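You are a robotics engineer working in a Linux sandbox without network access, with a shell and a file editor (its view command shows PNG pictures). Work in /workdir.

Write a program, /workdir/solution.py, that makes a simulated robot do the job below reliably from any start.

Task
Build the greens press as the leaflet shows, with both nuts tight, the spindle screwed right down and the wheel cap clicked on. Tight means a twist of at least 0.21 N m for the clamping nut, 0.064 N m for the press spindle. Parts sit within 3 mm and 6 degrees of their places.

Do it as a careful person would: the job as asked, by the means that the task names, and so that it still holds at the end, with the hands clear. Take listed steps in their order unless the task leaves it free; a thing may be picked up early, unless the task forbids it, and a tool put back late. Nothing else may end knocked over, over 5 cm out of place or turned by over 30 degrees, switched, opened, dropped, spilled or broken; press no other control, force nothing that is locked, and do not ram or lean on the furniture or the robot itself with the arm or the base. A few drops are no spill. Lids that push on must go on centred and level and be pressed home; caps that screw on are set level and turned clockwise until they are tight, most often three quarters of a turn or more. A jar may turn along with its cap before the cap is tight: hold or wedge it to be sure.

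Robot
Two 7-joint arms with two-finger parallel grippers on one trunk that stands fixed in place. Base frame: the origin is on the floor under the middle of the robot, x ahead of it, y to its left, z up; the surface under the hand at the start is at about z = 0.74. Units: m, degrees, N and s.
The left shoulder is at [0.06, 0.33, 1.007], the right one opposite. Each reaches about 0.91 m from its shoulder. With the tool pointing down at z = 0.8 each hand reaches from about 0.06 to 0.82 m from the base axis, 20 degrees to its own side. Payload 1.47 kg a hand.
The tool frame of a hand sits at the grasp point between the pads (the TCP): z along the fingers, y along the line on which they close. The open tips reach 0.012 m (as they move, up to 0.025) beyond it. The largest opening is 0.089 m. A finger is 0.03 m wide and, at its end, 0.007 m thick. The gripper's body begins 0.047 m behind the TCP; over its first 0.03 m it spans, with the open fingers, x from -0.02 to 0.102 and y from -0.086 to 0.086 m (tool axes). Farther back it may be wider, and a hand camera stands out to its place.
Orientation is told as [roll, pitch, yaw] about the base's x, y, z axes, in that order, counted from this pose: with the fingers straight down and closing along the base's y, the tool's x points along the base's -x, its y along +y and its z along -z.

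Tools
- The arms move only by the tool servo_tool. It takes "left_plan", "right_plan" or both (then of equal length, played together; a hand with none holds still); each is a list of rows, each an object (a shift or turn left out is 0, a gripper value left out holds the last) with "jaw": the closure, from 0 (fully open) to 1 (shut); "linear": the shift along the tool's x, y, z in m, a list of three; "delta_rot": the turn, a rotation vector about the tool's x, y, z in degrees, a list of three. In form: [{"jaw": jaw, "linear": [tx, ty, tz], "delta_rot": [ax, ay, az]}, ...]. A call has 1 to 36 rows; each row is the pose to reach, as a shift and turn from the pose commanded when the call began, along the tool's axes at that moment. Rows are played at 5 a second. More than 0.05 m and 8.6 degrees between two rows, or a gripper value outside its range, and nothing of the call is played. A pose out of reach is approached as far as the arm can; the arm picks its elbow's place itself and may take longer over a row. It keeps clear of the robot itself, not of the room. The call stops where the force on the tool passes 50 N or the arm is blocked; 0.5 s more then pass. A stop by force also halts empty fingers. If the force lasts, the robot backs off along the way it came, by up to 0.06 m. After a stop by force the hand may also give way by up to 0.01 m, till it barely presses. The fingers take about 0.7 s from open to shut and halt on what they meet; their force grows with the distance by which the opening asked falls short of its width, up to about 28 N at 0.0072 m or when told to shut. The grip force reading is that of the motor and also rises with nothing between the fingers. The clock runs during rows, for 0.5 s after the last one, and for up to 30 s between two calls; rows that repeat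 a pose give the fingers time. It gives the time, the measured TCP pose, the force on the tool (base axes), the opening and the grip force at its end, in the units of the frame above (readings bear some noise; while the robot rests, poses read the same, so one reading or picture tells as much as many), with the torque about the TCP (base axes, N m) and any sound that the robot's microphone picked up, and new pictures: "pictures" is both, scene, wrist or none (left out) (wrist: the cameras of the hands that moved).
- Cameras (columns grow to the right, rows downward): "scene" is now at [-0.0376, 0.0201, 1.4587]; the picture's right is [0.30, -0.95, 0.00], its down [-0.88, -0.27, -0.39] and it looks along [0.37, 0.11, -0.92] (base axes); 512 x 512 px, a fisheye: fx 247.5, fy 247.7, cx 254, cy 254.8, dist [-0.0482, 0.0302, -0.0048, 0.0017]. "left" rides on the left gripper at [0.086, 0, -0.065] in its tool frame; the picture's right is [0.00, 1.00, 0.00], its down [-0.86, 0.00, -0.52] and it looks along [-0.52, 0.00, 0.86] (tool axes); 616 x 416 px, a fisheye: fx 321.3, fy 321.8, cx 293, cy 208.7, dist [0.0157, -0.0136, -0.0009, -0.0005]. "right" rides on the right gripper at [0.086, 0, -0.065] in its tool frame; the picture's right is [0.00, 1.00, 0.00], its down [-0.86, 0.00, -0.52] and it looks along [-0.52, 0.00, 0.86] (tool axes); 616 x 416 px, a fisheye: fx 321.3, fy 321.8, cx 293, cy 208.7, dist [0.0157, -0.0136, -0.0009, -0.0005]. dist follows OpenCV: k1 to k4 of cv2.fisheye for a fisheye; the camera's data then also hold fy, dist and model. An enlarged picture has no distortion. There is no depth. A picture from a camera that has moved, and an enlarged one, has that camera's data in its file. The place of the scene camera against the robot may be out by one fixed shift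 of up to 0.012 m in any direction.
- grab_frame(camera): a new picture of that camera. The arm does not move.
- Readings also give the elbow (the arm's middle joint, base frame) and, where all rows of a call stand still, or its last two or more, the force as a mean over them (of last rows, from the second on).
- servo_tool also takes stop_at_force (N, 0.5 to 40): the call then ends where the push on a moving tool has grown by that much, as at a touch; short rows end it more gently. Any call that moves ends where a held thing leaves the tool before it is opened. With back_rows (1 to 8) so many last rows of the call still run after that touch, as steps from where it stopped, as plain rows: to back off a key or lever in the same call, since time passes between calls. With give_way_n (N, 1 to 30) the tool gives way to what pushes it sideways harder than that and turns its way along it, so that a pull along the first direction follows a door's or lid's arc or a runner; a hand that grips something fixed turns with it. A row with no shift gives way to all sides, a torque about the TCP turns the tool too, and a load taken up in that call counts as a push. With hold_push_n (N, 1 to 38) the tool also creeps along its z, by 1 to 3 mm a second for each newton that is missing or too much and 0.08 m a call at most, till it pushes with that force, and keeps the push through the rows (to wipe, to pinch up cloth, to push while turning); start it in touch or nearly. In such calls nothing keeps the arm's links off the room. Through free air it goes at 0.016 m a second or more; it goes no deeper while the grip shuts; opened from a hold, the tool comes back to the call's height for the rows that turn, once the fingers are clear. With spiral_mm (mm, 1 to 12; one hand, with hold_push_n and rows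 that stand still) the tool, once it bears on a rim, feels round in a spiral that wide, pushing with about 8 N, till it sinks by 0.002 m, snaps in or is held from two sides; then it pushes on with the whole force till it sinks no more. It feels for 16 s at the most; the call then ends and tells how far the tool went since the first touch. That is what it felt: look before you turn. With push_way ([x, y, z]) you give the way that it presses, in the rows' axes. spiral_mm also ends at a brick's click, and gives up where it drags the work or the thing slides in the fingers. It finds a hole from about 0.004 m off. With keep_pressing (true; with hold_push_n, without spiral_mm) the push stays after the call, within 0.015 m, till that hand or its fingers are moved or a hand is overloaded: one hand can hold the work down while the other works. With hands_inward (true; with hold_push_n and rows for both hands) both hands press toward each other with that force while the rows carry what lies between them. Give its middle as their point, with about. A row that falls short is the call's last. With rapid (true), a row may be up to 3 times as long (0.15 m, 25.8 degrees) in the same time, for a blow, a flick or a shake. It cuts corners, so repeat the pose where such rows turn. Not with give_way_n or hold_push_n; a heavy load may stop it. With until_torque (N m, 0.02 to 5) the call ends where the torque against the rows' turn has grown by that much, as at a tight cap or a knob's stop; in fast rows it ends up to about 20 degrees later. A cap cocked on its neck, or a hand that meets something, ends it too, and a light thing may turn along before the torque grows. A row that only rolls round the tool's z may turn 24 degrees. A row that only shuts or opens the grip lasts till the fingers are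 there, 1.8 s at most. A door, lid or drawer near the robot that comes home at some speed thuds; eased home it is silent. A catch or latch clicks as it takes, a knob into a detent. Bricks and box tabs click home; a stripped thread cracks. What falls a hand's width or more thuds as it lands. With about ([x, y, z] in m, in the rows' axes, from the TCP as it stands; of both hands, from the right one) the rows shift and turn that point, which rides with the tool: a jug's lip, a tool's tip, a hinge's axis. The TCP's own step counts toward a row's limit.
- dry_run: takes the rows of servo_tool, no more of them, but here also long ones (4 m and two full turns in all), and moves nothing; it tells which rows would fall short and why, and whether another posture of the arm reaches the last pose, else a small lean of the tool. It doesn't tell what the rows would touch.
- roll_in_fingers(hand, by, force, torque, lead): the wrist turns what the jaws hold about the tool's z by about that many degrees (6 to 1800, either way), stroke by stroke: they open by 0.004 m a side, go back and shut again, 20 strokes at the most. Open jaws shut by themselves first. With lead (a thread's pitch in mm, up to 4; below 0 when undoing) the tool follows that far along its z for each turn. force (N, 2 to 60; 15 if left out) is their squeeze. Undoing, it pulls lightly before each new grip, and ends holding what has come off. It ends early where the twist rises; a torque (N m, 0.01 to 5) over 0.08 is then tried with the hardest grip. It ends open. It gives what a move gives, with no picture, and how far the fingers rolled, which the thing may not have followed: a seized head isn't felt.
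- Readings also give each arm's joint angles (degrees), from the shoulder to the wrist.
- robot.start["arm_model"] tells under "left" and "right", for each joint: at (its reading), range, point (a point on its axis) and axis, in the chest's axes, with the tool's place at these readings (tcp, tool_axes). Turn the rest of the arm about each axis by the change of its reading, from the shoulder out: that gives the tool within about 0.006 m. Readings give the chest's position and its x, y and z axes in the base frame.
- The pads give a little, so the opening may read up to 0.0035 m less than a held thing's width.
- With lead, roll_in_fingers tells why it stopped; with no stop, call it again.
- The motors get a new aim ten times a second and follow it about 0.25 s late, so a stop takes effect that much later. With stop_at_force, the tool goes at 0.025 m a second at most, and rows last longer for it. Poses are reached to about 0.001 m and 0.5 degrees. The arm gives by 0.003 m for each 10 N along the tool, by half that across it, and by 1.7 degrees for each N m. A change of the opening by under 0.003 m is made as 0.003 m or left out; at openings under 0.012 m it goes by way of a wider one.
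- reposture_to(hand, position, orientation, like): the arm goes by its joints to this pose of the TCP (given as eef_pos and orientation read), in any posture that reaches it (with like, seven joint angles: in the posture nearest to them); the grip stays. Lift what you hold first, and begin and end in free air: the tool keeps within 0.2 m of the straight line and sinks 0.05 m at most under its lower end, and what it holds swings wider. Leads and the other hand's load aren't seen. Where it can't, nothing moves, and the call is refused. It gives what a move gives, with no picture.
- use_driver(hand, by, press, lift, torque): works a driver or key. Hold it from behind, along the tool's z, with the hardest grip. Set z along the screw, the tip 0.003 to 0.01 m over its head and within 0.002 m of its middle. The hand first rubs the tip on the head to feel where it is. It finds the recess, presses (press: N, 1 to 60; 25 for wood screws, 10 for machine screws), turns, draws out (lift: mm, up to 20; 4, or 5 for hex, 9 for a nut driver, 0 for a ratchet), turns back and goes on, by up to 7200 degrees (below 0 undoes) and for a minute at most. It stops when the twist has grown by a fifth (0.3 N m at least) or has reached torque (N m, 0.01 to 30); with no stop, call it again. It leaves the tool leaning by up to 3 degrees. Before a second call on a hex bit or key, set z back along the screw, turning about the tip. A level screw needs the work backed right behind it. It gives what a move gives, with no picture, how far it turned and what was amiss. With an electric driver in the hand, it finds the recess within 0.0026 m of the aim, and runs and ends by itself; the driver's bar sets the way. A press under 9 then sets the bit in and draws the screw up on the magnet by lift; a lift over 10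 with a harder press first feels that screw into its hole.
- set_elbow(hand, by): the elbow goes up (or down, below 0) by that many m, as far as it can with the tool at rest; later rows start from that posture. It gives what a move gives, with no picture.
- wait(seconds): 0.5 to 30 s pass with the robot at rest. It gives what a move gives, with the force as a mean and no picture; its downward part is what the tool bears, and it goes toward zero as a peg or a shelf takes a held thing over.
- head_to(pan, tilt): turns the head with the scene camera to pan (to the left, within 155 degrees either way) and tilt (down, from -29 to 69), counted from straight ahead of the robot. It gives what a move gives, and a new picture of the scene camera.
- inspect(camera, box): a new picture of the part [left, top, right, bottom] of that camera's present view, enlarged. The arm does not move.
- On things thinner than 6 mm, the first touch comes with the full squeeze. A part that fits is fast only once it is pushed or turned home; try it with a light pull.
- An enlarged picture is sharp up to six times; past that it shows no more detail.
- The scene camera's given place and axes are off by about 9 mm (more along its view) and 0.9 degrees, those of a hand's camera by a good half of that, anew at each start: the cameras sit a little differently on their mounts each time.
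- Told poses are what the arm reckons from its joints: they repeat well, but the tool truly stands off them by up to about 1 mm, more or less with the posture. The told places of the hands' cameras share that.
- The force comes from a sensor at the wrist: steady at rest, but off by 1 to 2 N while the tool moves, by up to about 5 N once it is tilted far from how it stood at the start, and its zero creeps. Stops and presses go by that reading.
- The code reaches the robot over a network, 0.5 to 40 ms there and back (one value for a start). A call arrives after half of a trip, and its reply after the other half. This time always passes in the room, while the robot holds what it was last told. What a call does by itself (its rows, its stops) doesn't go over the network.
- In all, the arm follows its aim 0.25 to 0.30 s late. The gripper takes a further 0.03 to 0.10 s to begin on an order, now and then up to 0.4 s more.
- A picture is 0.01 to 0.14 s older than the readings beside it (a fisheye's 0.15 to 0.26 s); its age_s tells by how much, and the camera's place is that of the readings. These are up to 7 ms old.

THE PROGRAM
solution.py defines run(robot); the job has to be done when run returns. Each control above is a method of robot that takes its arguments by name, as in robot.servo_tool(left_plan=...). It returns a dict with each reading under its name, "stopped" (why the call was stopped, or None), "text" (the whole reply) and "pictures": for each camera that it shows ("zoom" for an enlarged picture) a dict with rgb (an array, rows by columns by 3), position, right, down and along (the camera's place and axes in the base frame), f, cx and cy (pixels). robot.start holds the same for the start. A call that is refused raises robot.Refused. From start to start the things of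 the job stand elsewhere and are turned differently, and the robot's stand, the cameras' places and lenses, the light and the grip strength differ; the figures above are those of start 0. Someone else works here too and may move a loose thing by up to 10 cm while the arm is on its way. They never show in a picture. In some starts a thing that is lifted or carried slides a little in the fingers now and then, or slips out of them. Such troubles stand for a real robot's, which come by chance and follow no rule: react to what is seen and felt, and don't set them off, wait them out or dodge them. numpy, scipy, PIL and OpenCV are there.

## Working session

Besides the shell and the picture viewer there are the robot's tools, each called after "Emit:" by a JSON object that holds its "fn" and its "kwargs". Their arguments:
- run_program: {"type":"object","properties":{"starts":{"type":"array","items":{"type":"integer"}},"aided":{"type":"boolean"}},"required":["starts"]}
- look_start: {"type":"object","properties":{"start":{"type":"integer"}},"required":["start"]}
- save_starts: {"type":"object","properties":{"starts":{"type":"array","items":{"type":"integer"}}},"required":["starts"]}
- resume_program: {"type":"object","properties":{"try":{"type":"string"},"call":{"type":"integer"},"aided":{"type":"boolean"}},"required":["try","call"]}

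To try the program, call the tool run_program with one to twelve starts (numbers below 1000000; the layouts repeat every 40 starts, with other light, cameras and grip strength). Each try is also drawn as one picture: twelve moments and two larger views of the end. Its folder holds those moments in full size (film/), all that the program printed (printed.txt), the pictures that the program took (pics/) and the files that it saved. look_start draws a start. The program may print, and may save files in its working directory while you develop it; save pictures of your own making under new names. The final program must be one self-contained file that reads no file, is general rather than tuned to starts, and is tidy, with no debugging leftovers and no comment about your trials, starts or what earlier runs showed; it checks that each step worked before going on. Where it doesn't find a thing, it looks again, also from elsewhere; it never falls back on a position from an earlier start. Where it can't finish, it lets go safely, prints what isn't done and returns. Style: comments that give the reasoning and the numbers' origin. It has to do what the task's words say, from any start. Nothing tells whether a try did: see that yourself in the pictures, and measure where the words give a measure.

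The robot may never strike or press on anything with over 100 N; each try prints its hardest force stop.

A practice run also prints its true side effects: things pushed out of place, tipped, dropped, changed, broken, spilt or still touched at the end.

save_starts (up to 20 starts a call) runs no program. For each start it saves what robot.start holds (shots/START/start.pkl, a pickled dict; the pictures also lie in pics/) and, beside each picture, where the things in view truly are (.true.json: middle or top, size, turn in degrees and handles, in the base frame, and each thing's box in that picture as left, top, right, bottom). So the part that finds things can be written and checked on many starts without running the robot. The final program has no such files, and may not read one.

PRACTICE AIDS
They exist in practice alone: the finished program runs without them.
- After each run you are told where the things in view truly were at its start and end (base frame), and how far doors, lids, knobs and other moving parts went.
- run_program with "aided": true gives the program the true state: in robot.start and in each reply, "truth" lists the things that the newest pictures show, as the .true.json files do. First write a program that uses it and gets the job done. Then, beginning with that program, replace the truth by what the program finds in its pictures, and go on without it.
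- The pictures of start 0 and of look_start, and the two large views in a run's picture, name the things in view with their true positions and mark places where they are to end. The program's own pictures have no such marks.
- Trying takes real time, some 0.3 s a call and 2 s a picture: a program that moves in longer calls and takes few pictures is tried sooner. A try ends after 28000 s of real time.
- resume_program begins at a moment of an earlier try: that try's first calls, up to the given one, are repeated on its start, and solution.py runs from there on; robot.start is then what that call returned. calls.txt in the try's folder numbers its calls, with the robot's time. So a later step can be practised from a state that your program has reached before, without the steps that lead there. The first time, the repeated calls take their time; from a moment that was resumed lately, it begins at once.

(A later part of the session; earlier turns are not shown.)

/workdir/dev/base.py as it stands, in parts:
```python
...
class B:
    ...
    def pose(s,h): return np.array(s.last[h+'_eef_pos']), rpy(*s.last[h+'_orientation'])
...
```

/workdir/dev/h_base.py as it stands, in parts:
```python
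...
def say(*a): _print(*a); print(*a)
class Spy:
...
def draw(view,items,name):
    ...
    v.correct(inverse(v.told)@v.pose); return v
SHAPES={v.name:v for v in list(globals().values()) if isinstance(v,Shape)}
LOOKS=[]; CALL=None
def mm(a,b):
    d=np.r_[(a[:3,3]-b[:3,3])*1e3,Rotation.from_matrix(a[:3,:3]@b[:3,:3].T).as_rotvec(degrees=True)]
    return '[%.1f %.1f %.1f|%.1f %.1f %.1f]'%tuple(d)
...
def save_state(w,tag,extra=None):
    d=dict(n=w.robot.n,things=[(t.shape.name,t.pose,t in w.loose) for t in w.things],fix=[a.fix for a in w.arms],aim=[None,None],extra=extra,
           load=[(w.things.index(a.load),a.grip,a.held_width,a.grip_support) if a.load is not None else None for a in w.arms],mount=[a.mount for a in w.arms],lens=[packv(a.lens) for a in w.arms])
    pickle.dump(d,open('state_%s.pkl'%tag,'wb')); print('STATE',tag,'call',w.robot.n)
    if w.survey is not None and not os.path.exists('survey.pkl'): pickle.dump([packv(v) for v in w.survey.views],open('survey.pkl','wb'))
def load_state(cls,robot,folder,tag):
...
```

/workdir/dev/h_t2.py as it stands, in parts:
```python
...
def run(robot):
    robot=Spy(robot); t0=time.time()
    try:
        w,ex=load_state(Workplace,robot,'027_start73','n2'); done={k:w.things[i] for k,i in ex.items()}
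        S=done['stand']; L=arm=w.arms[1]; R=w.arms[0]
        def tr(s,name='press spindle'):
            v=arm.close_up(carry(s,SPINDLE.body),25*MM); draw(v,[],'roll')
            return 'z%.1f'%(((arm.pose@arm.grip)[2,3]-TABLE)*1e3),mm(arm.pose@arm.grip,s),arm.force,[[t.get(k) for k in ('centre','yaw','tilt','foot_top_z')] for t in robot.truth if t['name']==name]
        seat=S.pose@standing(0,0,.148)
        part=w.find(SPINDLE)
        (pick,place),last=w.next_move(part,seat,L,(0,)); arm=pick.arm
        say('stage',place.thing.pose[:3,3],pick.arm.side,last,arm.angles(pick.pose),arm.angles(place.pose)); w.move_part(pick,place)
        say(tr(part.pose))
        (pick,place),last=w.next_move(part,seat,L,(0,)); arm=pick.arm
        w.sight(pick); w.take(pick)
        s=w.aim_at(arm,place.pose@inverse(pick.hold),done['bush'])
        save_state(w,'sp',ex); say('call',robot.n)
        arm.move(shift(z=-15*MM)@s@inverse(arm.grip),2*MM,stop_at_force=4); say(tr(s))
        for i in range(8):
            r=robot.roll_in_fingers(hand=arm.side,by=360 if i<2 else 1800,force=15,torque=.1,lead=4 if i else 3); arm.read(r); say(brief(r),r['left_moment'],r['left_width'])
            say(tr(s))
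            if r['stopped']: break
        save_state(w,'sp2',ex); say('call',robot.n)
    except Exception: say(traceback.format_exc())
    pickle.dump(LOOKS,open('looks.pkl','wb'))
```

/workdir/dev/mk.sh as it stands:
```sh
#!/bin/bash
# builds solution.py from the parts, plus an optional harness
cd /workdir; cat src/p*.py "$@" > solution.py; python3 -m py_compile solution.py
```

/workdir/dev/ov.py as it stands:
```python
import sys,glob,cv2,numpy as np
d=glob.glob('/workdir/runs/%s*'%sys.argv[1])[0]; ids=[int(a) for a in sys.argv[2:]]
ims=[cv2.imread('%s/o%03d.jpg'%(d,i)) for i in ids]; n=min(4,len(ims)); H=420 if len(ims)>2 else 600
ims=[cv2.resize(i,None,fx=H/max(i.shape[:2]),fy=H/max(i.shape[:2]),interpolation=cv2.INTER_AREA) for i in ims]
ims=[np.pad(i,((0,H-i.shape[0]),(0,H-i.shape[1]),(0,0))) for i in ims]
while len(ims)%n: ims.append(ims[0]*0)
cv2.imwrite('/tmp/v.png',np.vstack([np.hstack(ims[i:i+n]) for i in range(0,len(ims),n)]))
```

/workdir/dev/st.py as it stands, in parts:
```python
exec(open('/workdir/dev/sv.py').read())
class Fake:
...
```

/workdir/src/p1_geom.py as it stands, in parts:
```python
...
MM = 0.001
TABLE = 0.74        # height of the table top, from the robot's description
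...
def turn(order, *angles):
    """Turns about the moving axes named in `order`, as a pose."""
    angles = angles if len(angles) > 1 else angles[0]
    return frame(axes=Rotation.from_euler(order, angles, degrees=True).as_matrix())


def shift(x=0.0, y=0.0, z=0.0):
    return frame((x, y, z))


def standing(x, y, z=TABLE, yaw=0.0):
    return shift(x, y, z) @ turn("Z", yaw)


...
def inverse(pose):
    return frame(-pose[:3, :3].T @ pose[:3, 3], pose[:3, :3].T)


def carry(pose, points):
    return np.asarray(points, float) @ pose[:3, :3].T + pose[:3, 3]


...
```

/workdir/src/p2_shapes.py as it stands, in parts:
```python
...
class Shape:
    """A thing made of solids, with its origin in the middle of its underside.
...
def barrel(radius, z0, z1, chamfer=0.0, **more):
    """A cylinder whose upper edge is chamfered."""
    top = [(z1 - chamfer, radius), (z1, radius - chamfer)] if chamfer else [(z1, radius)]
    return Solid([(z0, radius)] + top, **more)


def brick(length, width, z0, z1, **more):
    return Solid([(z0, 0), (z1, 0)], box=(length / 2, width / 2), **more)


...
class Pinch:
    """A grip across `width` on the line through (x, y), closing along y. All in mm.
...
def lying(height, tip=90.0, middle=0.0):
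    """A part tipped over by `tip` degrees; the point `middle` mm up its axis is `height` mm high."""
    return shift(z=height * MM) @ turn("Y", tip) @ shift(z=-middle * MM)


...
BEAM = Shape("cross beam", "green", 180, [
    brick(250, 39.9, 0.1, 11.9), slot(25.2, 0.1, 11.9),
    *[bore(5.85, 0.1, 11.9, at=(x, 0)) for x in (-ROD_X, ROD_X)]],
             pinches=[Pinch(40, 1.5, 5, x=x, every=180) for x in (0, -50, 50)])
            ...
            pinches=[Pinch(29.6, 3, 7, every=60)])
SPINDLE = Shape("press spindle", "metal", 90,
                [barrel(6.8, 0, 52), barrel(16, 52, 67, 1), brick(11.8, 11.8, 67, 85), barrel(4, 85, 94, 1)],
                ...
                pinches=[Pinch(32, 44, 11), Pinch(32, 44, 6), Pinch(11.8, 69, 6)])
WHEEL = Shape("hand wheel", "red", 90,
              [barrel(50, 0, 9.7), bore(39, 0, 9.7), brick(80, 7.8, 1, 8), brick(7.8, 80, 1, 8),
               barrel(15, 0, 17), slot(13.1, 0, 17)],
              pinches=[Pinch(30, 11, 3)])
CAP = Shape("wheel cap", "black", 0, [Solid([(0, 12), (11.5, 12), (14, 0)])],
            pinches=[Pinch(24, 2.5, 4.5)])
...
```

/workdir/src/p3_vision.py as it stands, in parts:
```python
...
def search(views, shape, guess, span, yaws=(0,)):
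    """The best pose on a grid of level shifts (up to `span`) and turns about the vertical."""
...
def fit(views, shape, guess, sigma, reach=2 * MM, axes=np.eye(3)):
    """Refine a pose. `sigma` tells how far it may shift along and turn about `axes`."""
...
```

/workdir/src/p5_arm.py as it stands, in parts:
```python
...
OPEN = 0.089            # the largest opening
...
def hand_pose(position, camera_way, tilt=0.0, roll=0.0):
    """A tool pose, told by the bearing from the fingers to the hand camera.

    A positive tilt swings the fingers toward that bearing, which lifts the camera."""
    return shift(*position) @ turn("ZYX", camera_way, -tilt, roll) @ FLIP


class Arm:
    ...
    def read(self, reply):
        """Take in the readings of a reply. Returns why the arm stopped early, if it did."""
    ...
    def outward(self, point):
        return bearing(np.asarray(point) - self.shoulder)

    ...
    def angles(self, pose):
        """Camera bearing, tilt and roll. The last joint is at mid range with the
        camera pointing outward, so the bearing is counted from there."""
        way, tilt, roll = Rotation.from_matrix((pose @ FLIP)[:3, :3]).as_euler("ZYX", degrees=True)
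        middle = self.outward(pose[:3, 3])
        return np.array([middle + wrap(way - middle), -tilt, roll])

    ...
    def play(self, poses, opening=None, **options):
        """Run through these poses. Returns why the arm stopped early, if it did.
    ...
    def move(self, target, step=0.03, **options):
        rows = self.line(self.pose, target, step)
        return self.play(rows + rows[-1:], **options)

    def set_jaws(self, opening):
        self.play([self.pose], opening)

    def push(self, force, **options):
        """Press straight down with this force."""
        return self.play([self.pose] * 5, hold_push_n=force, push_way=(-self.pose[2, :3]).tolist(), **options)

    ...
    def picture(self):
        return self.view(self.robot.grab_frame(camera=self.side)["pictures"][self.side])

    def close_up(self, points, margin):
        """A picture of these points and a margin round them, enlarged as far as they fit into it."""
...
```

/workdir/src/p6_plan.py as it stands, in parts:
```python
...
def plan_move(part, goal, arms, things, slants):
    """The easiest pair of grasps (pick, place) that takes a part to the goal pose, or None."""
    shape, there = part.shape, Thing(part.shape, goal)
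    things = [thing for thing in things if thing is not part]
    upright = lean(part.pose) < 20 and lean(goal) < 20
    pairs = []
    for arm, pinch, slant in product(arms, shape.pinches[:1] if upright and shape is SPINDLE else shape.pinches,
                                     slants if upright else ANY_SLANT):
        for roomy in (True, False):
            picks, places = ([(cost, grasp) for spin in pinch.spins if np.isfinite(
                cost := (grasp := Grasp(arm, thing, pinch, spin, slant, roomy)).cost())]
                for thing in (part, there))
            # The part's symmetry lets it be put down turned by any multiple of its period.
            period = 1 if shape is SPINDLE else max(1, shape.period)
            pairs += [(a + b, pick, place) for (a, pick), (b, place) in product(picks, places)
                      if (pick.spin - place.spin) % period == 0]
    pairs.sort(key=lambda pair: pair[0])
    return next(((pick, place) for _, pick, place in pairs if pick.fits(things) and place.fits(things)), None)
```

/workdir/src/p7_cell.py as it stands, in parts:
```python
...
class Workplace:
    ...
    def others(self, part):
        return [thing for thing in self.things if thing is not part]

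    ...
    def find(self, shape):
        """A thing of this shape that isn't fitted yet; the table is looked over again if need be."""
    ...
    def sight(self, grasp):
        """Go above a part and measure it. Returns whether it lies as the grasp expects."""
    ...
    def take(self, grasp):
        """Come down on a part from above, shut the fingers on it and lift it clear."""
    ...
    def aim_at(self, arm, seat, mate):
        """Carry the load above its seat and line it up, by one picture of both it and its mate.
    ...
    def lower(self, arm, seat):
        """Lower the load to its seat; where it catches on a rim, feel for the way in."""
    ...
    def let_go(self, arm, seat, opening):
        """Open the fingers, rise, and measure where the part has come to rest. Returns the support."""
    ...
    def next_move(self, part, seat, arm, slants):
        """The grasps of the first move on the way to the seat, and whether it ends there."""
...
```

View /tmp/v.png

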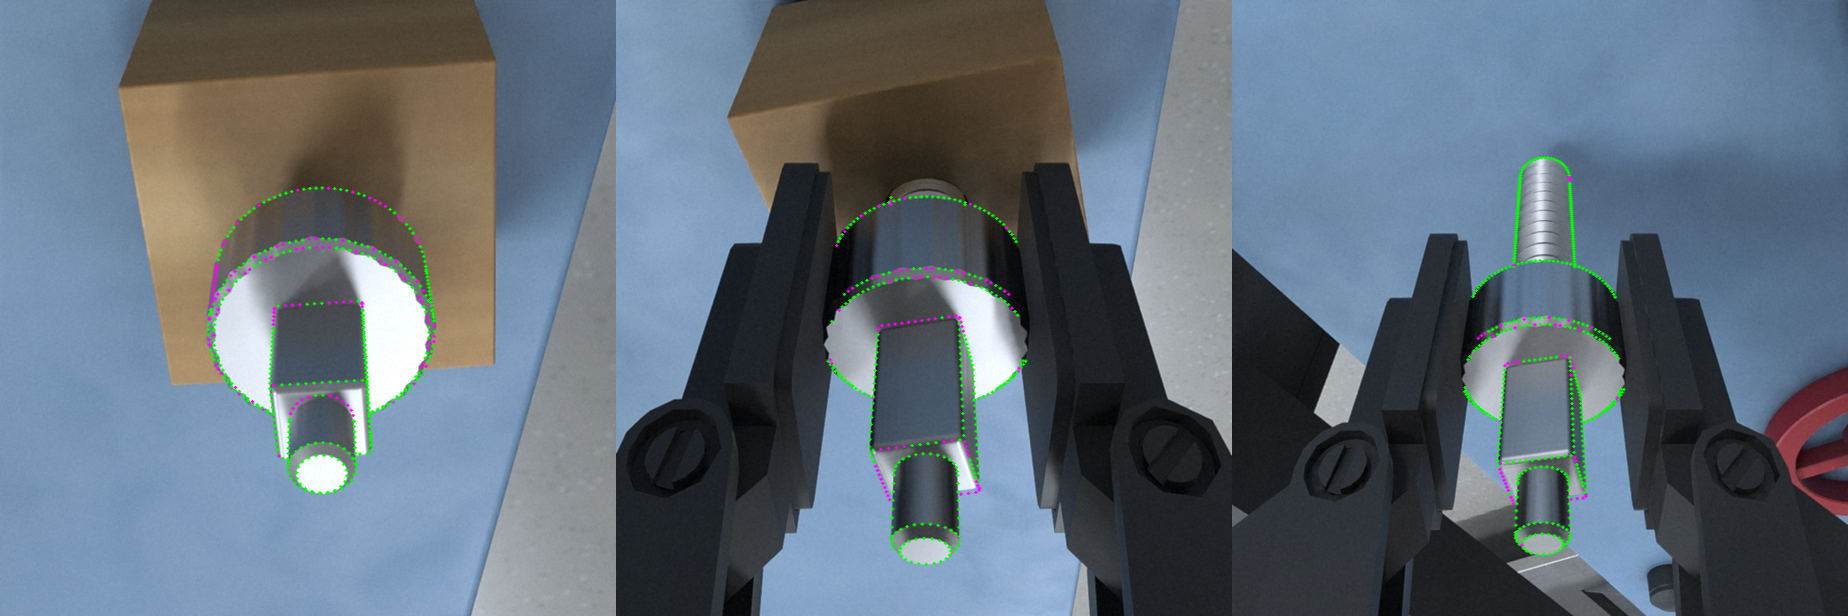

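```bash
cd /workdir && cat > dev/ed.py <<'EOF'
def sub(f,a,b,n=1):
    s=open(f).read(); assert s.count(a)>=1,(f,a); open(f,'w').write(s.replace(a,b) if n==0 else s.replace(a,b,n))
def between(f,a,b,new):
    s=open(f).read(); i=s.index(a); j=s.index(b,i); open(f,'w').write(s[:i]+new+s[j:])
EOF
python3 - <<'EOF'
exec(open('dev/ed.py').read())
between('src/p2_shapes.py','SPINDLE = Shape(','WHEEL = Shape(','''# How the spindle's square is turned matters only once the wheel has to go on it.
SHAFT = [barrel(6.9, 0, 52), barrel(15.5, 52, 67, 0.8), barrel(4, 85, 94, 1)]
SPINDLE = Shape("press spindle", "metal", 0, SHAFT + [barrel(7, 67, 85, drawn=False)],
                rests=[lying(15.7, 80, 52), np.eye(4)],
                pinches=[Pinch(31.5, 54, 9), Pinch(31.5, 44, 11), Pinch(31.5, 44, 6)])
SQUARED_SPINDLE = Shape("press spindle", "metal", 90, SHAFT + [brick(11.8, 11.8, 67, 85)])
''')
sub('src/p6_plan.py',"period = 1 if shape is SPINDLE else max(1, shape.period)","period = max(1, shape.period)")
sub('dev/h_base.py',"SHAPES={v.name:v for v in list(globals().values()) if isinstance(v,Shape)}","SHAPES={v.name:v for v in list(globals().values()) if isinstance(v,Shape) and v is not SQUARED_SPINDLE}")
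sub('dev/sv.py',"SHAPES={v.name:v for v in list(globals().values()) if isinstance(v,Shape)}","SHAPES={v.name:v for v in list(globals().values()) if isinstance(v,Shape) and v is not SQUARED_SPINDLE}")
sub('dev/h_t2.py',"part=w.find(SPINDLE)\n","part=w.find(SPINDLE); part.pose[2,3]=TABLE\n")
EOF
dev/mk.sh dev/h_base.py dev/h_t2.py
```

```text
(no output)
```

Emit:
{"fn": "resume_program", "kwargs": {"try": "027_start73", "call": 431, "aided": true}}

```text
start 73: the program ran to its end; ended at 1103 s after 40 calls; force stops 0; side effects: gp spindle is still touched; picture: runs/029_start73/film.png
truly, at the start (base frame, m): press stand middle [0.575, 0.148, 0.83], turned -95.0 degrees; drip dish middle [0.557, 0.406, 0.754], turned -88.0 degrees; cross trivet middle [0.477, 0.604, 0.746], turned 116.0 degrees; strainer cup middle [0.382, 0.403, 0.77], turned -82.0 degrees; press plate middle [0.611, -0.11, 0.777], turned -4.0 degrees; long sleeve middle [0.647, 0.586, 0.803], turned -107.0 degrees; cross beam middle [0.333, 0.166, 0.746], turned -83.0 degrees; short spacer middle [0.332, -0.049, 0.748], turned -93.0 degrees; thick washer middle [0.402, -0.255, 0.744], turned 22.0 degrees; long sleeve middle [0.631, 0.533, 0.803], turned -107.0 degrees; cross beam middle [0.431, 0.144, 0.746], turned -93.0 degrees; short spacer middle [0.362, -0.119, 0.748], turned -41.0 degrees; thick washer middle [0.337, -0.249, 0.744], turned -25.0 degrees; square bush middle [0.601, -0.228, 0.753], turned -66.0 degrees; hand wheel middle [0.449, -0.062, 0.749], turned -91.0 degrees; clamping nut middle [0.477, -0.199, 0.748], turned 171.0 degrees
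truly, at the end (base frame, m): press stand middle [0.575, 0.148, 0.83], turned -95.0 degrees; drip dish middle [0.573, 0.146, 0.764], turned -155.0 degrees; cross trivet middle [0.575, 0.147, 0.76], turned 40.0 degrees; strainer cup middle [0.572, 0.147, 0.796], turned -176.0 degrees; press plate middle [0.573, 0.147, 0.807], turned 21.0 degrees; long sleeve middle [0.565, 0.043, 0.805], turned -174.0 degrees; cross beam middle [0.574, 0.147, 0.866], turned -95.0 degrees; short spacer middle [0.584, 0.252, 0.88], turned -39.0 degrees; thick washer middle [0.566, 0.043, 0.904], turned 46.0 degrees; long sleeve middle [0.584, 0.252, 0.805], turned -128.0 degrees; cross beam middle [0.575, 0.147, 0.894], turned -95.0 degrees; short spacer middle [0.565, 0.043, 0.88], turned -19.0 degrees; thick washer middle [0.583, 0.252, 0.904], turned 17.0 degrees; square bush middle [0.574, 0.147, 0.875], turned -6.0 degrees; hand wheel middle [0.449, -0.062, 0.749], turned -91.0 degrees; clamping nut middle [0.566, 0.043, 0.917], turned 149.0 degrees
stage [0.3975 0.1425 0.74  ] right False [ 6.7987 -0.     -0.    ] [60. -0. -0.]
('z43.6', '[0.3 -0.4 43.6|-0.2 0.1 -0.2]', array([ 0. , -0.3,  0.4]), [])
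call 465
('z132.9', '[-0.8 -0.1 -15.1|0.1 -0.0 0.3]', array([ 0.4, -1.9, -2.3]), [])
['t: 1082.2', 'fingers rolled: 360.0', 'strokes: 4'] [0.02, 0.06, 0.01] 0.0475
('z132.0', '[0.9 0.9 -16.0|2.7 -0.2 0.2]', array([ 0.4, -0.2, -0.6]), [])
['t: 1103.3', 'fingers rolled: 190.0', 'strokes: 2', 'stopped: the grip shut on nothing'] [-0.09, 0.13, 0.01] 0.0121
('z135.2', '[0.1 -0.0 -12.8|2.3 0.4 -10.4]', array([ 1.1,  0.2, -0.3]), [])
call 471
```

```bash
cd /workdir; cut -c1-160 runs/029_start73/log.txt | head -20; cat > dev/h_t2.py <<'EOF'
def brief(r): return [l for l in r['text'].split('\n') if not l.startswith(('right','left','chest','head'))]
def run(robot):
    robot=Spy(robot); t0=time.time()
    try:
        w,ex=load_state(Workplace,robot,'029_start73','sp'); done={k:w.things[i] for k,i in ex.items()}
        S=done['stand']; L=arm=w.arms[1]; R=w.arms[0]
        def tr(s):
            v=arm.picture(); draw(v,[],'roll')
            return 'z%.1f'%(((arm.pose@arm.grip)[2,3]-TABLE)*1e3),mm(arm.pose@arm.grip,s),arm.force,[[t.get(k) for k in ('name','centre','yaw','tilt','foot_top_z')] for t in robot.truth if t['name'] in('press spindle','clamping nut')]
        s=arm.pose@arm.grip; s[2,3]=TABLE+.148
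        arm.move(shift(z=-40*MM)@s@inverse(arm.grip),2*MM,stop_at_force=4); say(tr(s))
        for i in range(8):
            r=robot.roll_in_fingers(hand=arm.side,by=360 if i<2 else 1800,force=15,torque=.1,lead=3); arm.read(r); say(brief(r),r['left_moment'],r['left_width'])
            say(tr(s))
            if r['stopped']: break
        save_state(w,'sp2',ex); say('call',robot.n)
    except Exception: say(traceback.format_exc())
    pickle.dump(LOOKS,open('looks.pkl','wb'))
EOF
dev/mk.sh dev/h_base.py dev/h_t2.py
```

```text
stage [0.3975 0.1425 0.74  ] right False [ 6.7987 -0.     -0.    ] [60. -0. -0.]
  o1 sight spindle [-1.3 -2.2 0.0|0.0 0.0 -0.0] 0.94
  o2 take spindle [-0.0 -0.5 0.0|-0.0 0.0 0.0] 0.89
  o3 feel_load spindle [-0.4 -0.1 0.0|0.0 0.0 -0.0] 0.73
   #444 servo r {'stop_at_force': 5} z95.8 F [0.1, -0.4, 0.1] w 0.032 stopped in row 4 (right hand): FORCE;  
   #446 servo r {'stop_at_force': 10} z95.9 F [0.1, -0.1, 0.4] w 0.032 stopped in row 4 (right hand): FORCE;  
   #447 servo r {'hold_push_n': 8, 'spiral_mm': 4} z78.6 F [0.1, -0.2, 0.3] w 0.0317 the right tool went since the first touch: [-0.0055, 0.0009, -0.0175] | sto
  o4 let_go spindle [-0.9 0.5 0.0|0.0 0.0 -0.0] 0.90
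('z43.6', '[0.3 -0.4 43.6|-0.2 0.1 -0.2]', array([ 0. , -0.3,  0.4]), [])
  o6 sight spindle [-1.0 0.2 0.0|0.0 0.0 -0.0] 0.91
  o7 take spindle [-0.9 -0.3 0.0|0.0 -0.0 -0.0] 0.72
  o8 feel_load spindle [-0.2 -0.4 0.0|-0.0 0.0 -0.1] 0.69
  o9 aim_at bush [-0.2 0.9 0.0|0.0 0.0 0.0] 0.51
STATE sp call 465
call 465
('z132.9', '[-0.8 -0.1 -15.1|0.1 -0.0 0.3]', array([ 0.4, -1.9, -2.3]), [])
   #468 roll_ l {'by': 360, 'force': 15, 'torque': 0.1, 'lead': 3} z210.6 F [0.4, -0.2, -0.6] w 0.0475 fingers rolled: 360.0 | strokes: 4 
['t: 1082.2', 'fingers rolled: 360.0', 'strokes: 4'] [0.02, 0.06, 0.01] 0.0475
('z132.0', '[0.9 0.9 -16.0|2.7 -0.2 0.2]', array([ 0.4, -0.2, -0.6]), [])
   #470 roll_ l {'by': 360, 'force': 15, 'torque': 0.1, 'lead': 4} z213.8 F [1.1, 0.2, -0.3] w 0.0121 fingers rolled: 190.0 | strokes: 2 | stopped: the grip shu
```

Emit:
{"fn": "resume_program", "kwargs": {"try": "029_start73", "call": 465, "aided": true}}

```text
start 73: the program ran to its end; ended at 1223 s after 10 calls; force stops 0; side effects: none; picture: runs/030_start73/film.png
truly, at the start (base frame, m): press stand middle [0.575, 0.148, 0.83], turned -95.0 degrees; drip dish middle [0.557, 0.406, 0.754], turned -88.0 degrees; cross trivet middle [0.477, 0.604, 0.746], turned 116.0 degrees; strainer cup middle [0.382, 0.403, 0.77], turned -82.0 degrees; press plate middle [0.611, -0.11, 0.777], turned -4.0 degrees; long sleeve middle [0.647, 0.586, 0.803], turned -107.0 degrees; cross beam middle [0.333, 0.166, 0.746], turned -83.0 degrees; short spacer middle [0.332, -0.049, 0.748], turned -93.0 degrees; thick washer middle [0.402, -0.255, 0.744], turned 22.0 degrees; long sleeve middle [0.631, 0.533, 0.803], turned -107.0 degrees; cross beam middle [0.431, 0.144, 0.746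], turned -93.0 degrees; short spacer middle [0.362, -0.119, 0.748], turned -41.0 degrees; thick washer middle [0.337, -0.249, 0.744], turned -25.0 degrees; square bush middle [0.601, -0.228, 0.753], turned -66.0 degrees; hand wheel middle [0.449, -0.062, 0.749], turned -91.0 degrees; clamping nut middle [0.477, -0.199, 0.748], turned 171.0 degrees
truly, at the end (base frame, m): press stand middle [0.575, 0.148, 0.83], turned -95.0 degrees; drip dish middle [0.573, 0.146, 0.764], turned -155.0 degrees; cross trivet middle [0.575, 0.147, 0.76], turned 40.0 degrees; strainer cup middle [0.572, 0.147, 0.796], turned -176.0 degrees; press plate middle [0.573, 0.147, 0.807], turned 21.0 degrees; long sleeve middle [0.565, 0.043, 0.805], turned -174.0 degrees; cross beam middle [0.574, 0.147, 0.866], turned -95.0 degrees; thick washer middle [0.566, 0.043, 0.904], turned 46.0 degrees; long sleeve middle [0.584, 0.252, 0.805], turned -128.0 degrees; cross beam middle [0.575, 0.147, 0.894], turned -95.0 degrees; short spacer middle [0.565, 0.043, 0.88], turned -19.0 degrees; thick washer middle [0.584, 0.252, 0.904], turned 18.0 degrees; square bush middle [0.574, 0.147, 0.875], turned -7.0 degrees; hand wheel middle [0.449, -0.062, 0.749], turned -91.0 degrees; clamping nut middle [0.566, 0.043, 0.917], turned 149.0 degrees; clamping nut middle [0.427, 0.144, 0.748], turned 94.0 degrees
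('z121.3', '[-0.8 -0.9 -26.7|0.1 -0.0 -0.1]', array([ 0. , -0.7, -2.8]), [['clamping nut', [0.566, 0.043, 0.917], 149.0, 0, [0.908, 0.925]], ['clamping nut', [0.427, 0.144, 0.748], 94.0, 0, [0.74, 0.757]]])
['t: 1085.7', 'fingers rolled: 360.0', 'strokes: 4'] [0.0, 0.03, 0.01] 0.0481
('z119.8', '[-0.7 -1.7 -28.2|0.1 0.4 -0.5]', array([ 0.2, -0.1, -0.4]), [['clamping nut', [0.566, 0.043, 0.917], 149.0, 0, [0.908, 0.925]], ['clamping nut', [0.427, 0.144, 0.748], 94.0, 0, [0.74, 0.757]]])
['t: 1114.6', 'fingers rolled: 360.0', 'strokes: 4'] [-0.02, 0.08, 0.0] 0.0481
('z118.1', '[-0.2 -2.1 -29.9|-0.1 0.3 -0.5]', array([ 0.5,  0. , -0.4]), [['clamping nut', [0.566, 0.043, 0.917], 149.0, 0, [0.908, 0.925]], ['clamping nut', [0.427, 0.144, 0.748], 94.0, 0, [0.74, 0.757]]])
['t: 1178.5', 'fingers rolled: 1060.0', 'strokes: 7'] [-0.03, 0.09, 0.0] 0.0475
('z113.8', '[0.8 -1.3 -34.2|0.9 -0.9 -161.2]', array([ 0.6,  0.1, -0.6]), [['clamping nut', [0.566, 0.043, 0.917], 149.0, 0, [0.908, 0.925]], ['clamping nut', [0.427, 0.144, 0.748], 94.0, 0, [0.74, 0.757]]])
['t: 1223.2', 'fingers rolled: 363.0', 'strokes: 5', 'stopped: the twist at the wrist rose to the torque asked for'] [0.0, 0.1, 0.02] 0.0475
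('z112.3', '[-0.0 -2.7 -35.7|-0.9 -0.2 -0.3]', array([ 0.6, -0.1, -0.4]), [['clamping nut', [0.566, 0.043, 0.917], 149.0, 0, [0.908, 0.925]], ['clamping nut', [0.427, 0.144, 0.748], 94.0, 0, [0.74, 0.757]]])
call 475
```

```bash
cd /workdir && cat > dev/h_t2.py <<'EOF'
def brief(r): return [l for l in r['text'].split('\n') if not l.startswith(('right','left','chest','head'))]
def run(robot):
    robot=Spy(robot); t0=time.time()
    try:
        w,ex=load_state(Workplace,robot,'030_start73','sp2'); done={k:w.things[i] for k,i in ex.items()}
        S=done['stand']; L=arm=w.arms[1]; R=w.arms[0]
        sp=arm.load; arm.load=None; sp.shape=SQUARED_SPINDLE; sp.pose=S.pose@standing(0,0,.112); w.loose.remove(sp)
        grip=arm.pose.copy()
        def look():
            arm.set_jaws(OPEN); arm.move(shift(z=.06)@grip)
            views=[]
            for way,tilt in((0,0),(-100,0)):
                arm.move(hand_pose(sp.pose[:3,3]+(0,0,.125),arm.outward(sp.pose[:3,3])+way,tilt)); views.append(arm.close_up(carry(sp.pose,[(0,0,.045),(0,0,.095)]),20*MM))
            for v in views: v.hidden_by=w.others(sp)
            g=search(views,sp.shape,sp.pose,.004,np.arange(-45,45,3)); sp.pose,su=fit(views,sp.shape,g,[.002,.002,.004,0,0,3],3*MM)
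            for v in views: draw(v,[(sp.shape,sp.pose),(BEAM,done['beam2'].pose)],'sp')
            say('spindle',mm(sp.pose,S.pose),su)
        look()
        arm.move(hand_pose(sp.pose[:3,3]+(0,0,.125),arm.outward(sp.pose[:3,3]))); arm.set_jaws(.048)
        g=hand_pose(sp.pose[:3,3]+(0,0,.077),arm.outward(sp.pose[:3,3])); arm.move(g,.005,stop_at_force=5); arm.set_jaws(0)
        for i in range(10):
            arm.play([g@turn('Z',3*i+3)]*3); say(i,arm.reply['left_moment'],arm.force,arm.width,mm(arm.pose,g))
            if abs(arm.reply['left_moment'][2])>.2: break
        look()
        save_state(w,'sp3',ex); say('call',robot.n)
    except Exception: say(traceback.format_exc())
    pickle.dump(LOOKS,open('looks.pkl','wb'))
EOF
dev/mk.sh dev/h_base.py dev/h_t2.py
```

```text
(no output)
```

Emit:
{"fn": "resume_program", "kwargs": {"try": "030_start73", "call": 475}}

```text
start 73: the program ran to its end; ended at 1253 s after 19 calls; force stops 0; side effects: none; picture: runs/031_start73/film.png
truly, at the start (base frame, m): press stand middle [0.575, 0.148, 0.83], turned -95.0 degrees; drip dish middle [0.557, 0.406, 0.754], turned -88.0 degrees; cross trivet middle [0.477, 0.604, 0.746], turned 116.0 degrees; strainer cup middle [0.382, 0.403, 0.77], turned -82.0 degrees; press plate middle [0.611, -0.11, 0.777], turned -4.0 degrees; long sleeve middle [0.647, 0.586, 0.803], turned -107.0 degrees; cross beam middle [0.333, 0.166, 0.746], turned -83.0 degrees; short spacer middle [0.332, -0.049, 0.748], turned -93.0 degrees; thick washer middle [0.402, -0.255, 0.744], turned 22.0 degrees; long sleeve middle [0.631, 0.533, 0.803], turned -107.0 degrees; cross beam middle [0.431, 0.144, 0.746], turned -93.0 degrees; short spacer middle [0.362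, -0.119, 0.748], turned -41.0 degrees; thick washer middle [0.337, -0.249, 0.744], turned -25.0 degrees; square bush middle [0.601, -0.228, 0.753], turned -66.0 degrees; hand wheel middle [0.449, -0.062, 0.749], turned -91.0 degrees; clamping nut middle [0.477, -0.199, 0.748], turned 171.0 degrees
truly, at the end (base frame, m): press stand middle [0.575, 0.148, 0.83], turned -95.0 degrees; drip dish middle [0.573, 0.146, 0.764], turned -155.0 degrees; cross trivet middle [0.575, 0.147, 0.76], turned 40.0 degrees; strainer cup middle [0.572, 0.147, 0.796], turned -176.0 degrees; press plate middle [0.573, 0.147, 0.807], turned 21.0 degrees; long sleeve middle [0.565, 0.043, 0.805], turned -174.0 degrees; cross beam middle [0.574, 0.147, 0.866], turned -95.0 degrees; thick washer middle [0.566, 0.043, 0.904], turned 46.0 degrees; long sleeve middle [0.584, 0.252, 0.805], turned -128.0 degrees; cross beam middle [0.575, 0.147, 0.894], turned -95.0 degrees; short spacer middle [0.565, 0.043, 0.88], turned -19.0 degrees; thick washer middle [0.584, 0.252, 0.904], turned 18.0 degrees; square bush middle [0.574, 0.147, 0.875], turned -7.0 degrees; hand wheel middle [0.449, -0.062, 0.749], turned -91.0 degrees; clamping nut middle [0.566, 0.043, 0.917], turned 149.0 degrees; clamping nut middle [0.427, 0.144, 0.748], turned 94.0 degrees
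spindle [-0.4 -1.0 111.9|0.0 0.0 -5.5] 0.8049568965517241
0 [0.02, 0.07, 0.13] [ 1.9  2.  -0.5] 0.0311 [-0.1 0.3 -0.2|0.0 0.0 -3.0]
1 [-0.04, 0.1, 0.13] [ 2.1  2.1 -0.4] 0.0311 [-0.1 0.3 -0.2|0.0 0.0 -6.0]
2 [0.03, 0.09, 0.23] [ 1.7  2.2 -0.5] 0.0311 [-0.5 0.5 -0.2|0.1 0.1 -8.7]
spindle [-0.4 -1.1 111.9|0.0 0.0 -11.5] 0.7583243823845328
call 494
```

```bash
cd /workdir && python3 dev/ov.py 031 1 2 3 4
```

```text
(no output)
```

View /tmp/v.png

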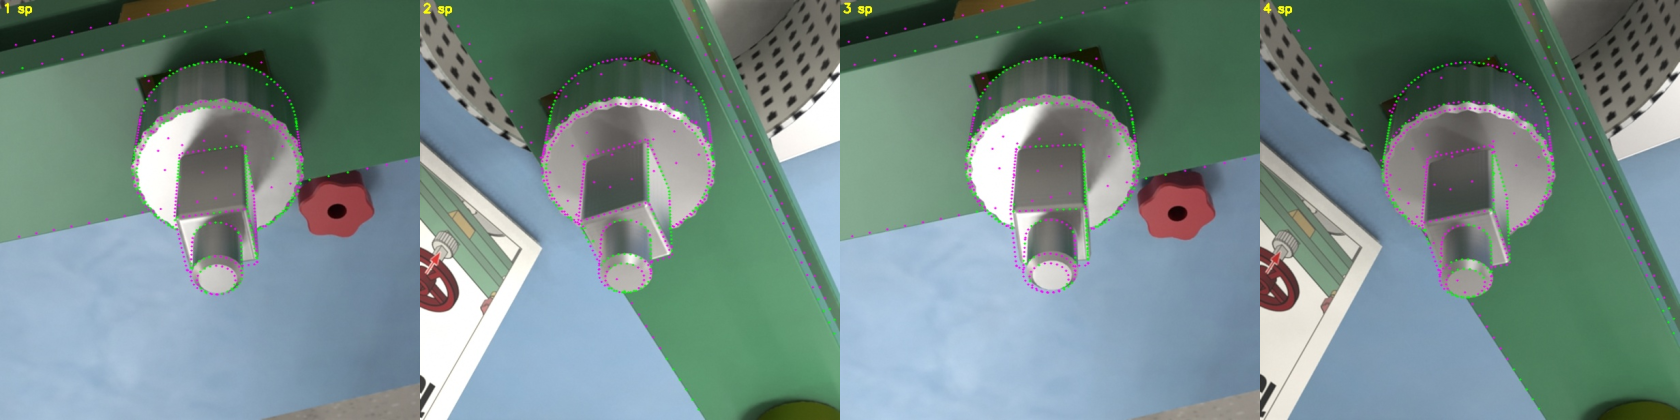

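```bash
cd /workdir && cat > dev/h_t2.py <<'EOF'
def brief(r): return [l for l in r['text'].split('\n') if not l.startswith(('right','left','chest','head'))]
def run(robot):
    robot=Spy(robot); t0=time.time()
    try:
        w,ex=load_state(Workplace,robot,'031_start73','sp3'); done={k:w.things[i] for k,i in ex.items()}
        S=done['stand']; L=arm=w.arms[1]; R=w.arms[0]
        sp=[t for t in w.things if t.shape is SPINDLE][0]; sp.shape=SQUARED_SPINDLE
        def tr(s):
            v=arm.close_up(carry(s,WHEEL.body),10*MM); draw(v,[],'roll')
            return 'z%.1f'%(((arm.pose@arm.grip)[2,3]-TABLE)*1e3),mm(arm.pose@arm.grip,s),arm.force,arm.width,[[t.get(k) for k in ('name','centre','yaw','tilt','foot_top_z')] for t in robot.truth if t['name'] in('press spindle','hand wheel','wheel cap')]
        part=w.find(WHEEL); seat=sp.pose@shift(z=.067)
        (pick,place),last=w.next_move(part,seat,L,(0,10,20,30)); say(last,arm.angles(pick.pose),arm.angles(place.pose))
        w.sight(pick); w.take(pick)
        s=w.aim_at(arm,place.pose@inverse(pick.hold),None)
        w.lower(arm,s); say(tr(s)); w.let_go(arm,s,pick.opening); w.loose.remove(part); say(tr(s))
        part=w.find(CAP); seat=sp.pose@shift(z=.085)
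        (pick,place),last=w.next_move(part,seat,L,(0,10,20,30)); say(last,arm.angles(pick.pose),arm.angles(place.pose))
        w.sight(pick); w.take(pick)
        s=w.aim_at(arm,place.pose@inverse(pick.hold),sp)
        save_state(w,'cap',ex); say('call',robot.n)
        arm.move(shift(z=-2*MM)@s@inverse(arm.grip),2*MM,stop_at_force=4); say(brief(arm.reply),tr(s))
        arm.push(8,spiral_mm=2); say(brief(arm.reply),tr(s))
        for f in (12,18,25,35):
            arm.push(f); say(f,brief(arm.reply),tr(s))
            if 'click' in arm.reply['text']: break
        w.let_go(arm,s,pick.opening); say(tr(s))
    except Exception: say(traceback.format_exc())
    pickle.dump(LOOKS,open('looks.pkl','wb'))
EOF
dev/mk.sh dev/h_base.py dev/h_t2.py
```

```text
(no output)
```

Emit:
{"fn": "resume_program", "kwargs": {"try": "031_start73", "call": 494, "aided": true}}

```text
start 73: the program ran to its end; ended at 1311 s after 46 calls; force stops 0; side effects: none; picture: runs/032_start73/film.png
truly, at the start (base frame, m): press stand middle [0.575, 0.148, 0.83], turned -95.0 degrees; drip dish middle [0.557, 0.406, 0.754], turned -88.0 degrees; cross trivet middle [0.477, 0.604, 0.746], turned 116.0 degrees; strainer cup middle [0.382, 0.403, 0.77], turned -82.0 degrees; press plate middle [0.611, -0.11, 0.777], turned -4.0 degrees; long sleeve middle [0.647, 0.586, 0.803], turned -107.0 degrees; cross beam middle [0.333, 0.166, 0.746], turned -83.0 degrees; short spacer middle [0.332, -0.049, 0.748], turned -93.0 degrees; thick washer middle [0.402, -0.255, 0.744], turned 22.0 degrees; long sleeve middle [0.631, 0.533, 0.803], turned -107.0 degrees; cross beam middle [0.431, 0.144, 0.746], turned -93.0 degrees; short spacer middle [0.362, -0.119,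 0.748], turned -41.0 degrees; thick washer middle [0.337, -0.249, 0.744], turned -25.0 degrees; square bush middle [0.601, -0.228, 0.753], turned -66.0 degrees; hand wheel middle [0.449, -0.062, 0.749], turned -91.0 degrees; clamping nut middle [0.477, -0.199, 0.748], turned 171.0 degrees
truly, at the end (base frame, m): press stand middle [0.575, 0.148, 0.83], turned -95.0 degrees; drip dish middle [0.573, 0.146, 0.764], turned -155.0 degrees; cross trivet middle [0.575, 0.147, 0.76], turned 40.0 degrees; strainer cup middle [0.572, 0.147, 0.796], turned -176.0 degrees; press plate middle [0.573, 0.147, 0.807], turned 21.0 degrees; long sleeve middle [0.565, 0.043, 0.805], turned -174.0 degrees; cross beam middle [0.574, 0.147, 0.866], turned -95.0 degrees; thick washer middle [0.566, 0.043, 0.904], turned 46.0 degrees; long sleeve middle [0.584, 0.252, 0.805], turned -128.0 degrees; cross beam middle [0.575, 0.147, 0.894], turned -95.0 degrees; short spacer middle [0.565, 0.043, 0.88], turned -19.0 degrees; thick washer middle [0.584, 0.252, 0.904], turned 18.0 degrees; square bush middle [0.574, 0.147, 0.875], turned -7.0 degrees; hand wheel middle [0.575, 0.147, 0.927], turned -107.0 degrees; clamping nut middle [0.566, 0.043, 0.917], turned 149.0 degrees; clamping nut middle [0.427, 0.144, 0.748], turned 94.0 degrees
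True [-31.0765  -0.      -0.    ] [-46.0246  -0.      -0.    ]
('z178.3', '[-0.1 0.3 -0.6|-0.1 -0.4 -0.1]', array([0.1, 2.5, 0.1]), 0.0311, [['hand wheel', [0.574, 0.146, 0.927], -107.0, 0, [0.918, 0.936]]])
('z192.5', '[-0.2 -0.0 13.6|-0.1 -0.4 -0.1]', array([ 0.4, -0.2, -0.9]), 0.0884, [['hand wheel', [0.574, 0.147, 0.927], -108.0, 0, [0.918, 0.936]]])
True [-59.9991  -0.      -0.    ] [-16.0246  -0.      -0.    ]
call 523
['t: 1296.6', "stopped in row 16 (left hand): the force on the tool changed by as much as was asked; the commanded pose now lies on the row's line, as far along as the tool got"] ('z204.6', '[0.0 -0.6 7.7|0.0 0.0 0.0]', array([ 0.1,  0.1, -0.5]), 0.0236, [['hand wheel', [0.574, 0.147, 0.927], -108.0, 0, [0.918, 0.936]]])
['t: 1299.8', 'the left tool went since the first touch: [-0.0007, -0.0001, -0.0072]', 'stopped in row 5 (left hand): it sank and bears again, or is held from two sides; the commanded pose is now the measured one'] ('z197.5', '[-0.3 -0.8 0.6|-0.1 -0.5 0.0]', array([-0.4,  0.3,  0.4]), 0.0236, [['hand wheel', [0.575, 0.147, 0.927], -108.0, 0, [0.918, 0.936]]])
12 ['t: 1301.4'] ('z197.3', '[0.0 -0.9 0.4|-0.1 -0.8 0.0]', array([-4.8,  2. , 11.5]), 0.0236, [['hand wheel', [0.575, 0.147, 0.927], -108.0, 0, [0.918, 0.936]]])
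18 ['t: 1303.0', 'heard: snap'] ('z196.1', '[0.4 -0.8 -0.8|-0.2 -1.0 0.0]', array([-8.1,  3.6, 17. ]), 0.0236, [['hand wheel', [0.575, 0.147, 0.927], -107.0, 1, [0.917, 0.937]]])
25 ['t: 1304.7'] ('z194.3', '[1.2 -1.3 -2.6|-0.3 -1.4 0.0]', array([-8.5,  3.3, 24. ]), 0.0236, [['hand wheel', [0.575, 0.147, 0.927], -107.0, 1, [0.917, 0.937]]])
35 ['t: 1306.3'] ('z194.3', '[1.5 -1.4 -2.6|-0.3 -1.6 0.0]', array([-13.6,   5.5,  35.7]), 0.0236, [['hand wheel', [0.576, 0.147, 0.927], -107.0, 1, [0.917, 0.937]]])
('z190.3', '[0.0 -1.2 -6.6|-0.3 -0.5 0.0]', array([ 0.4, -0.2, -0.9]), 0.0884, [['hand wheel', [0.575, 0.147, 0.927], -107.0, 0, [0.918, 0.936]]])
```

```bash
cd /workdir && cut -c1-120 runs/032_start73/log.txt | grep "^  o"; python3 dev/ov.py 032 2 3 5 8 10 12 17 18
```

```text
  o1 sight wheel [-1.0 -0.1 0.0|0.0 0.0 0.6] 0.94
  o2 take wheel [-0.0 -0.3 0.0|0.0 0.0 0.0] 0.97
  o3 feel_load wheel [0.0 -0.3 0.0|0.0 0.0 0.1] 0.92
  o5 let_go wheel [-0.0 -0.5 0.0|-0.0 0.0 -0.9] 0.93
  o7 sight cap [-2.5 -1.8 0.0|0.0 0.0 -0.0] 0.99
  o8 take cap [-0.8 -0.3 0.0|0.0 -0.0 0.0] 0.99
  o9 feel_load cap [0.3 0.6 0.0|-0.0 -0.0 0.0] 0.93
  o10 aim_at spindle [0.3 0.2 0.0|0.0 0.0 0.0] 0.87
  o17 let_go cap [-1.0 1.1 0.0|-0.0 -0.0 -0.0] 1.00
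```

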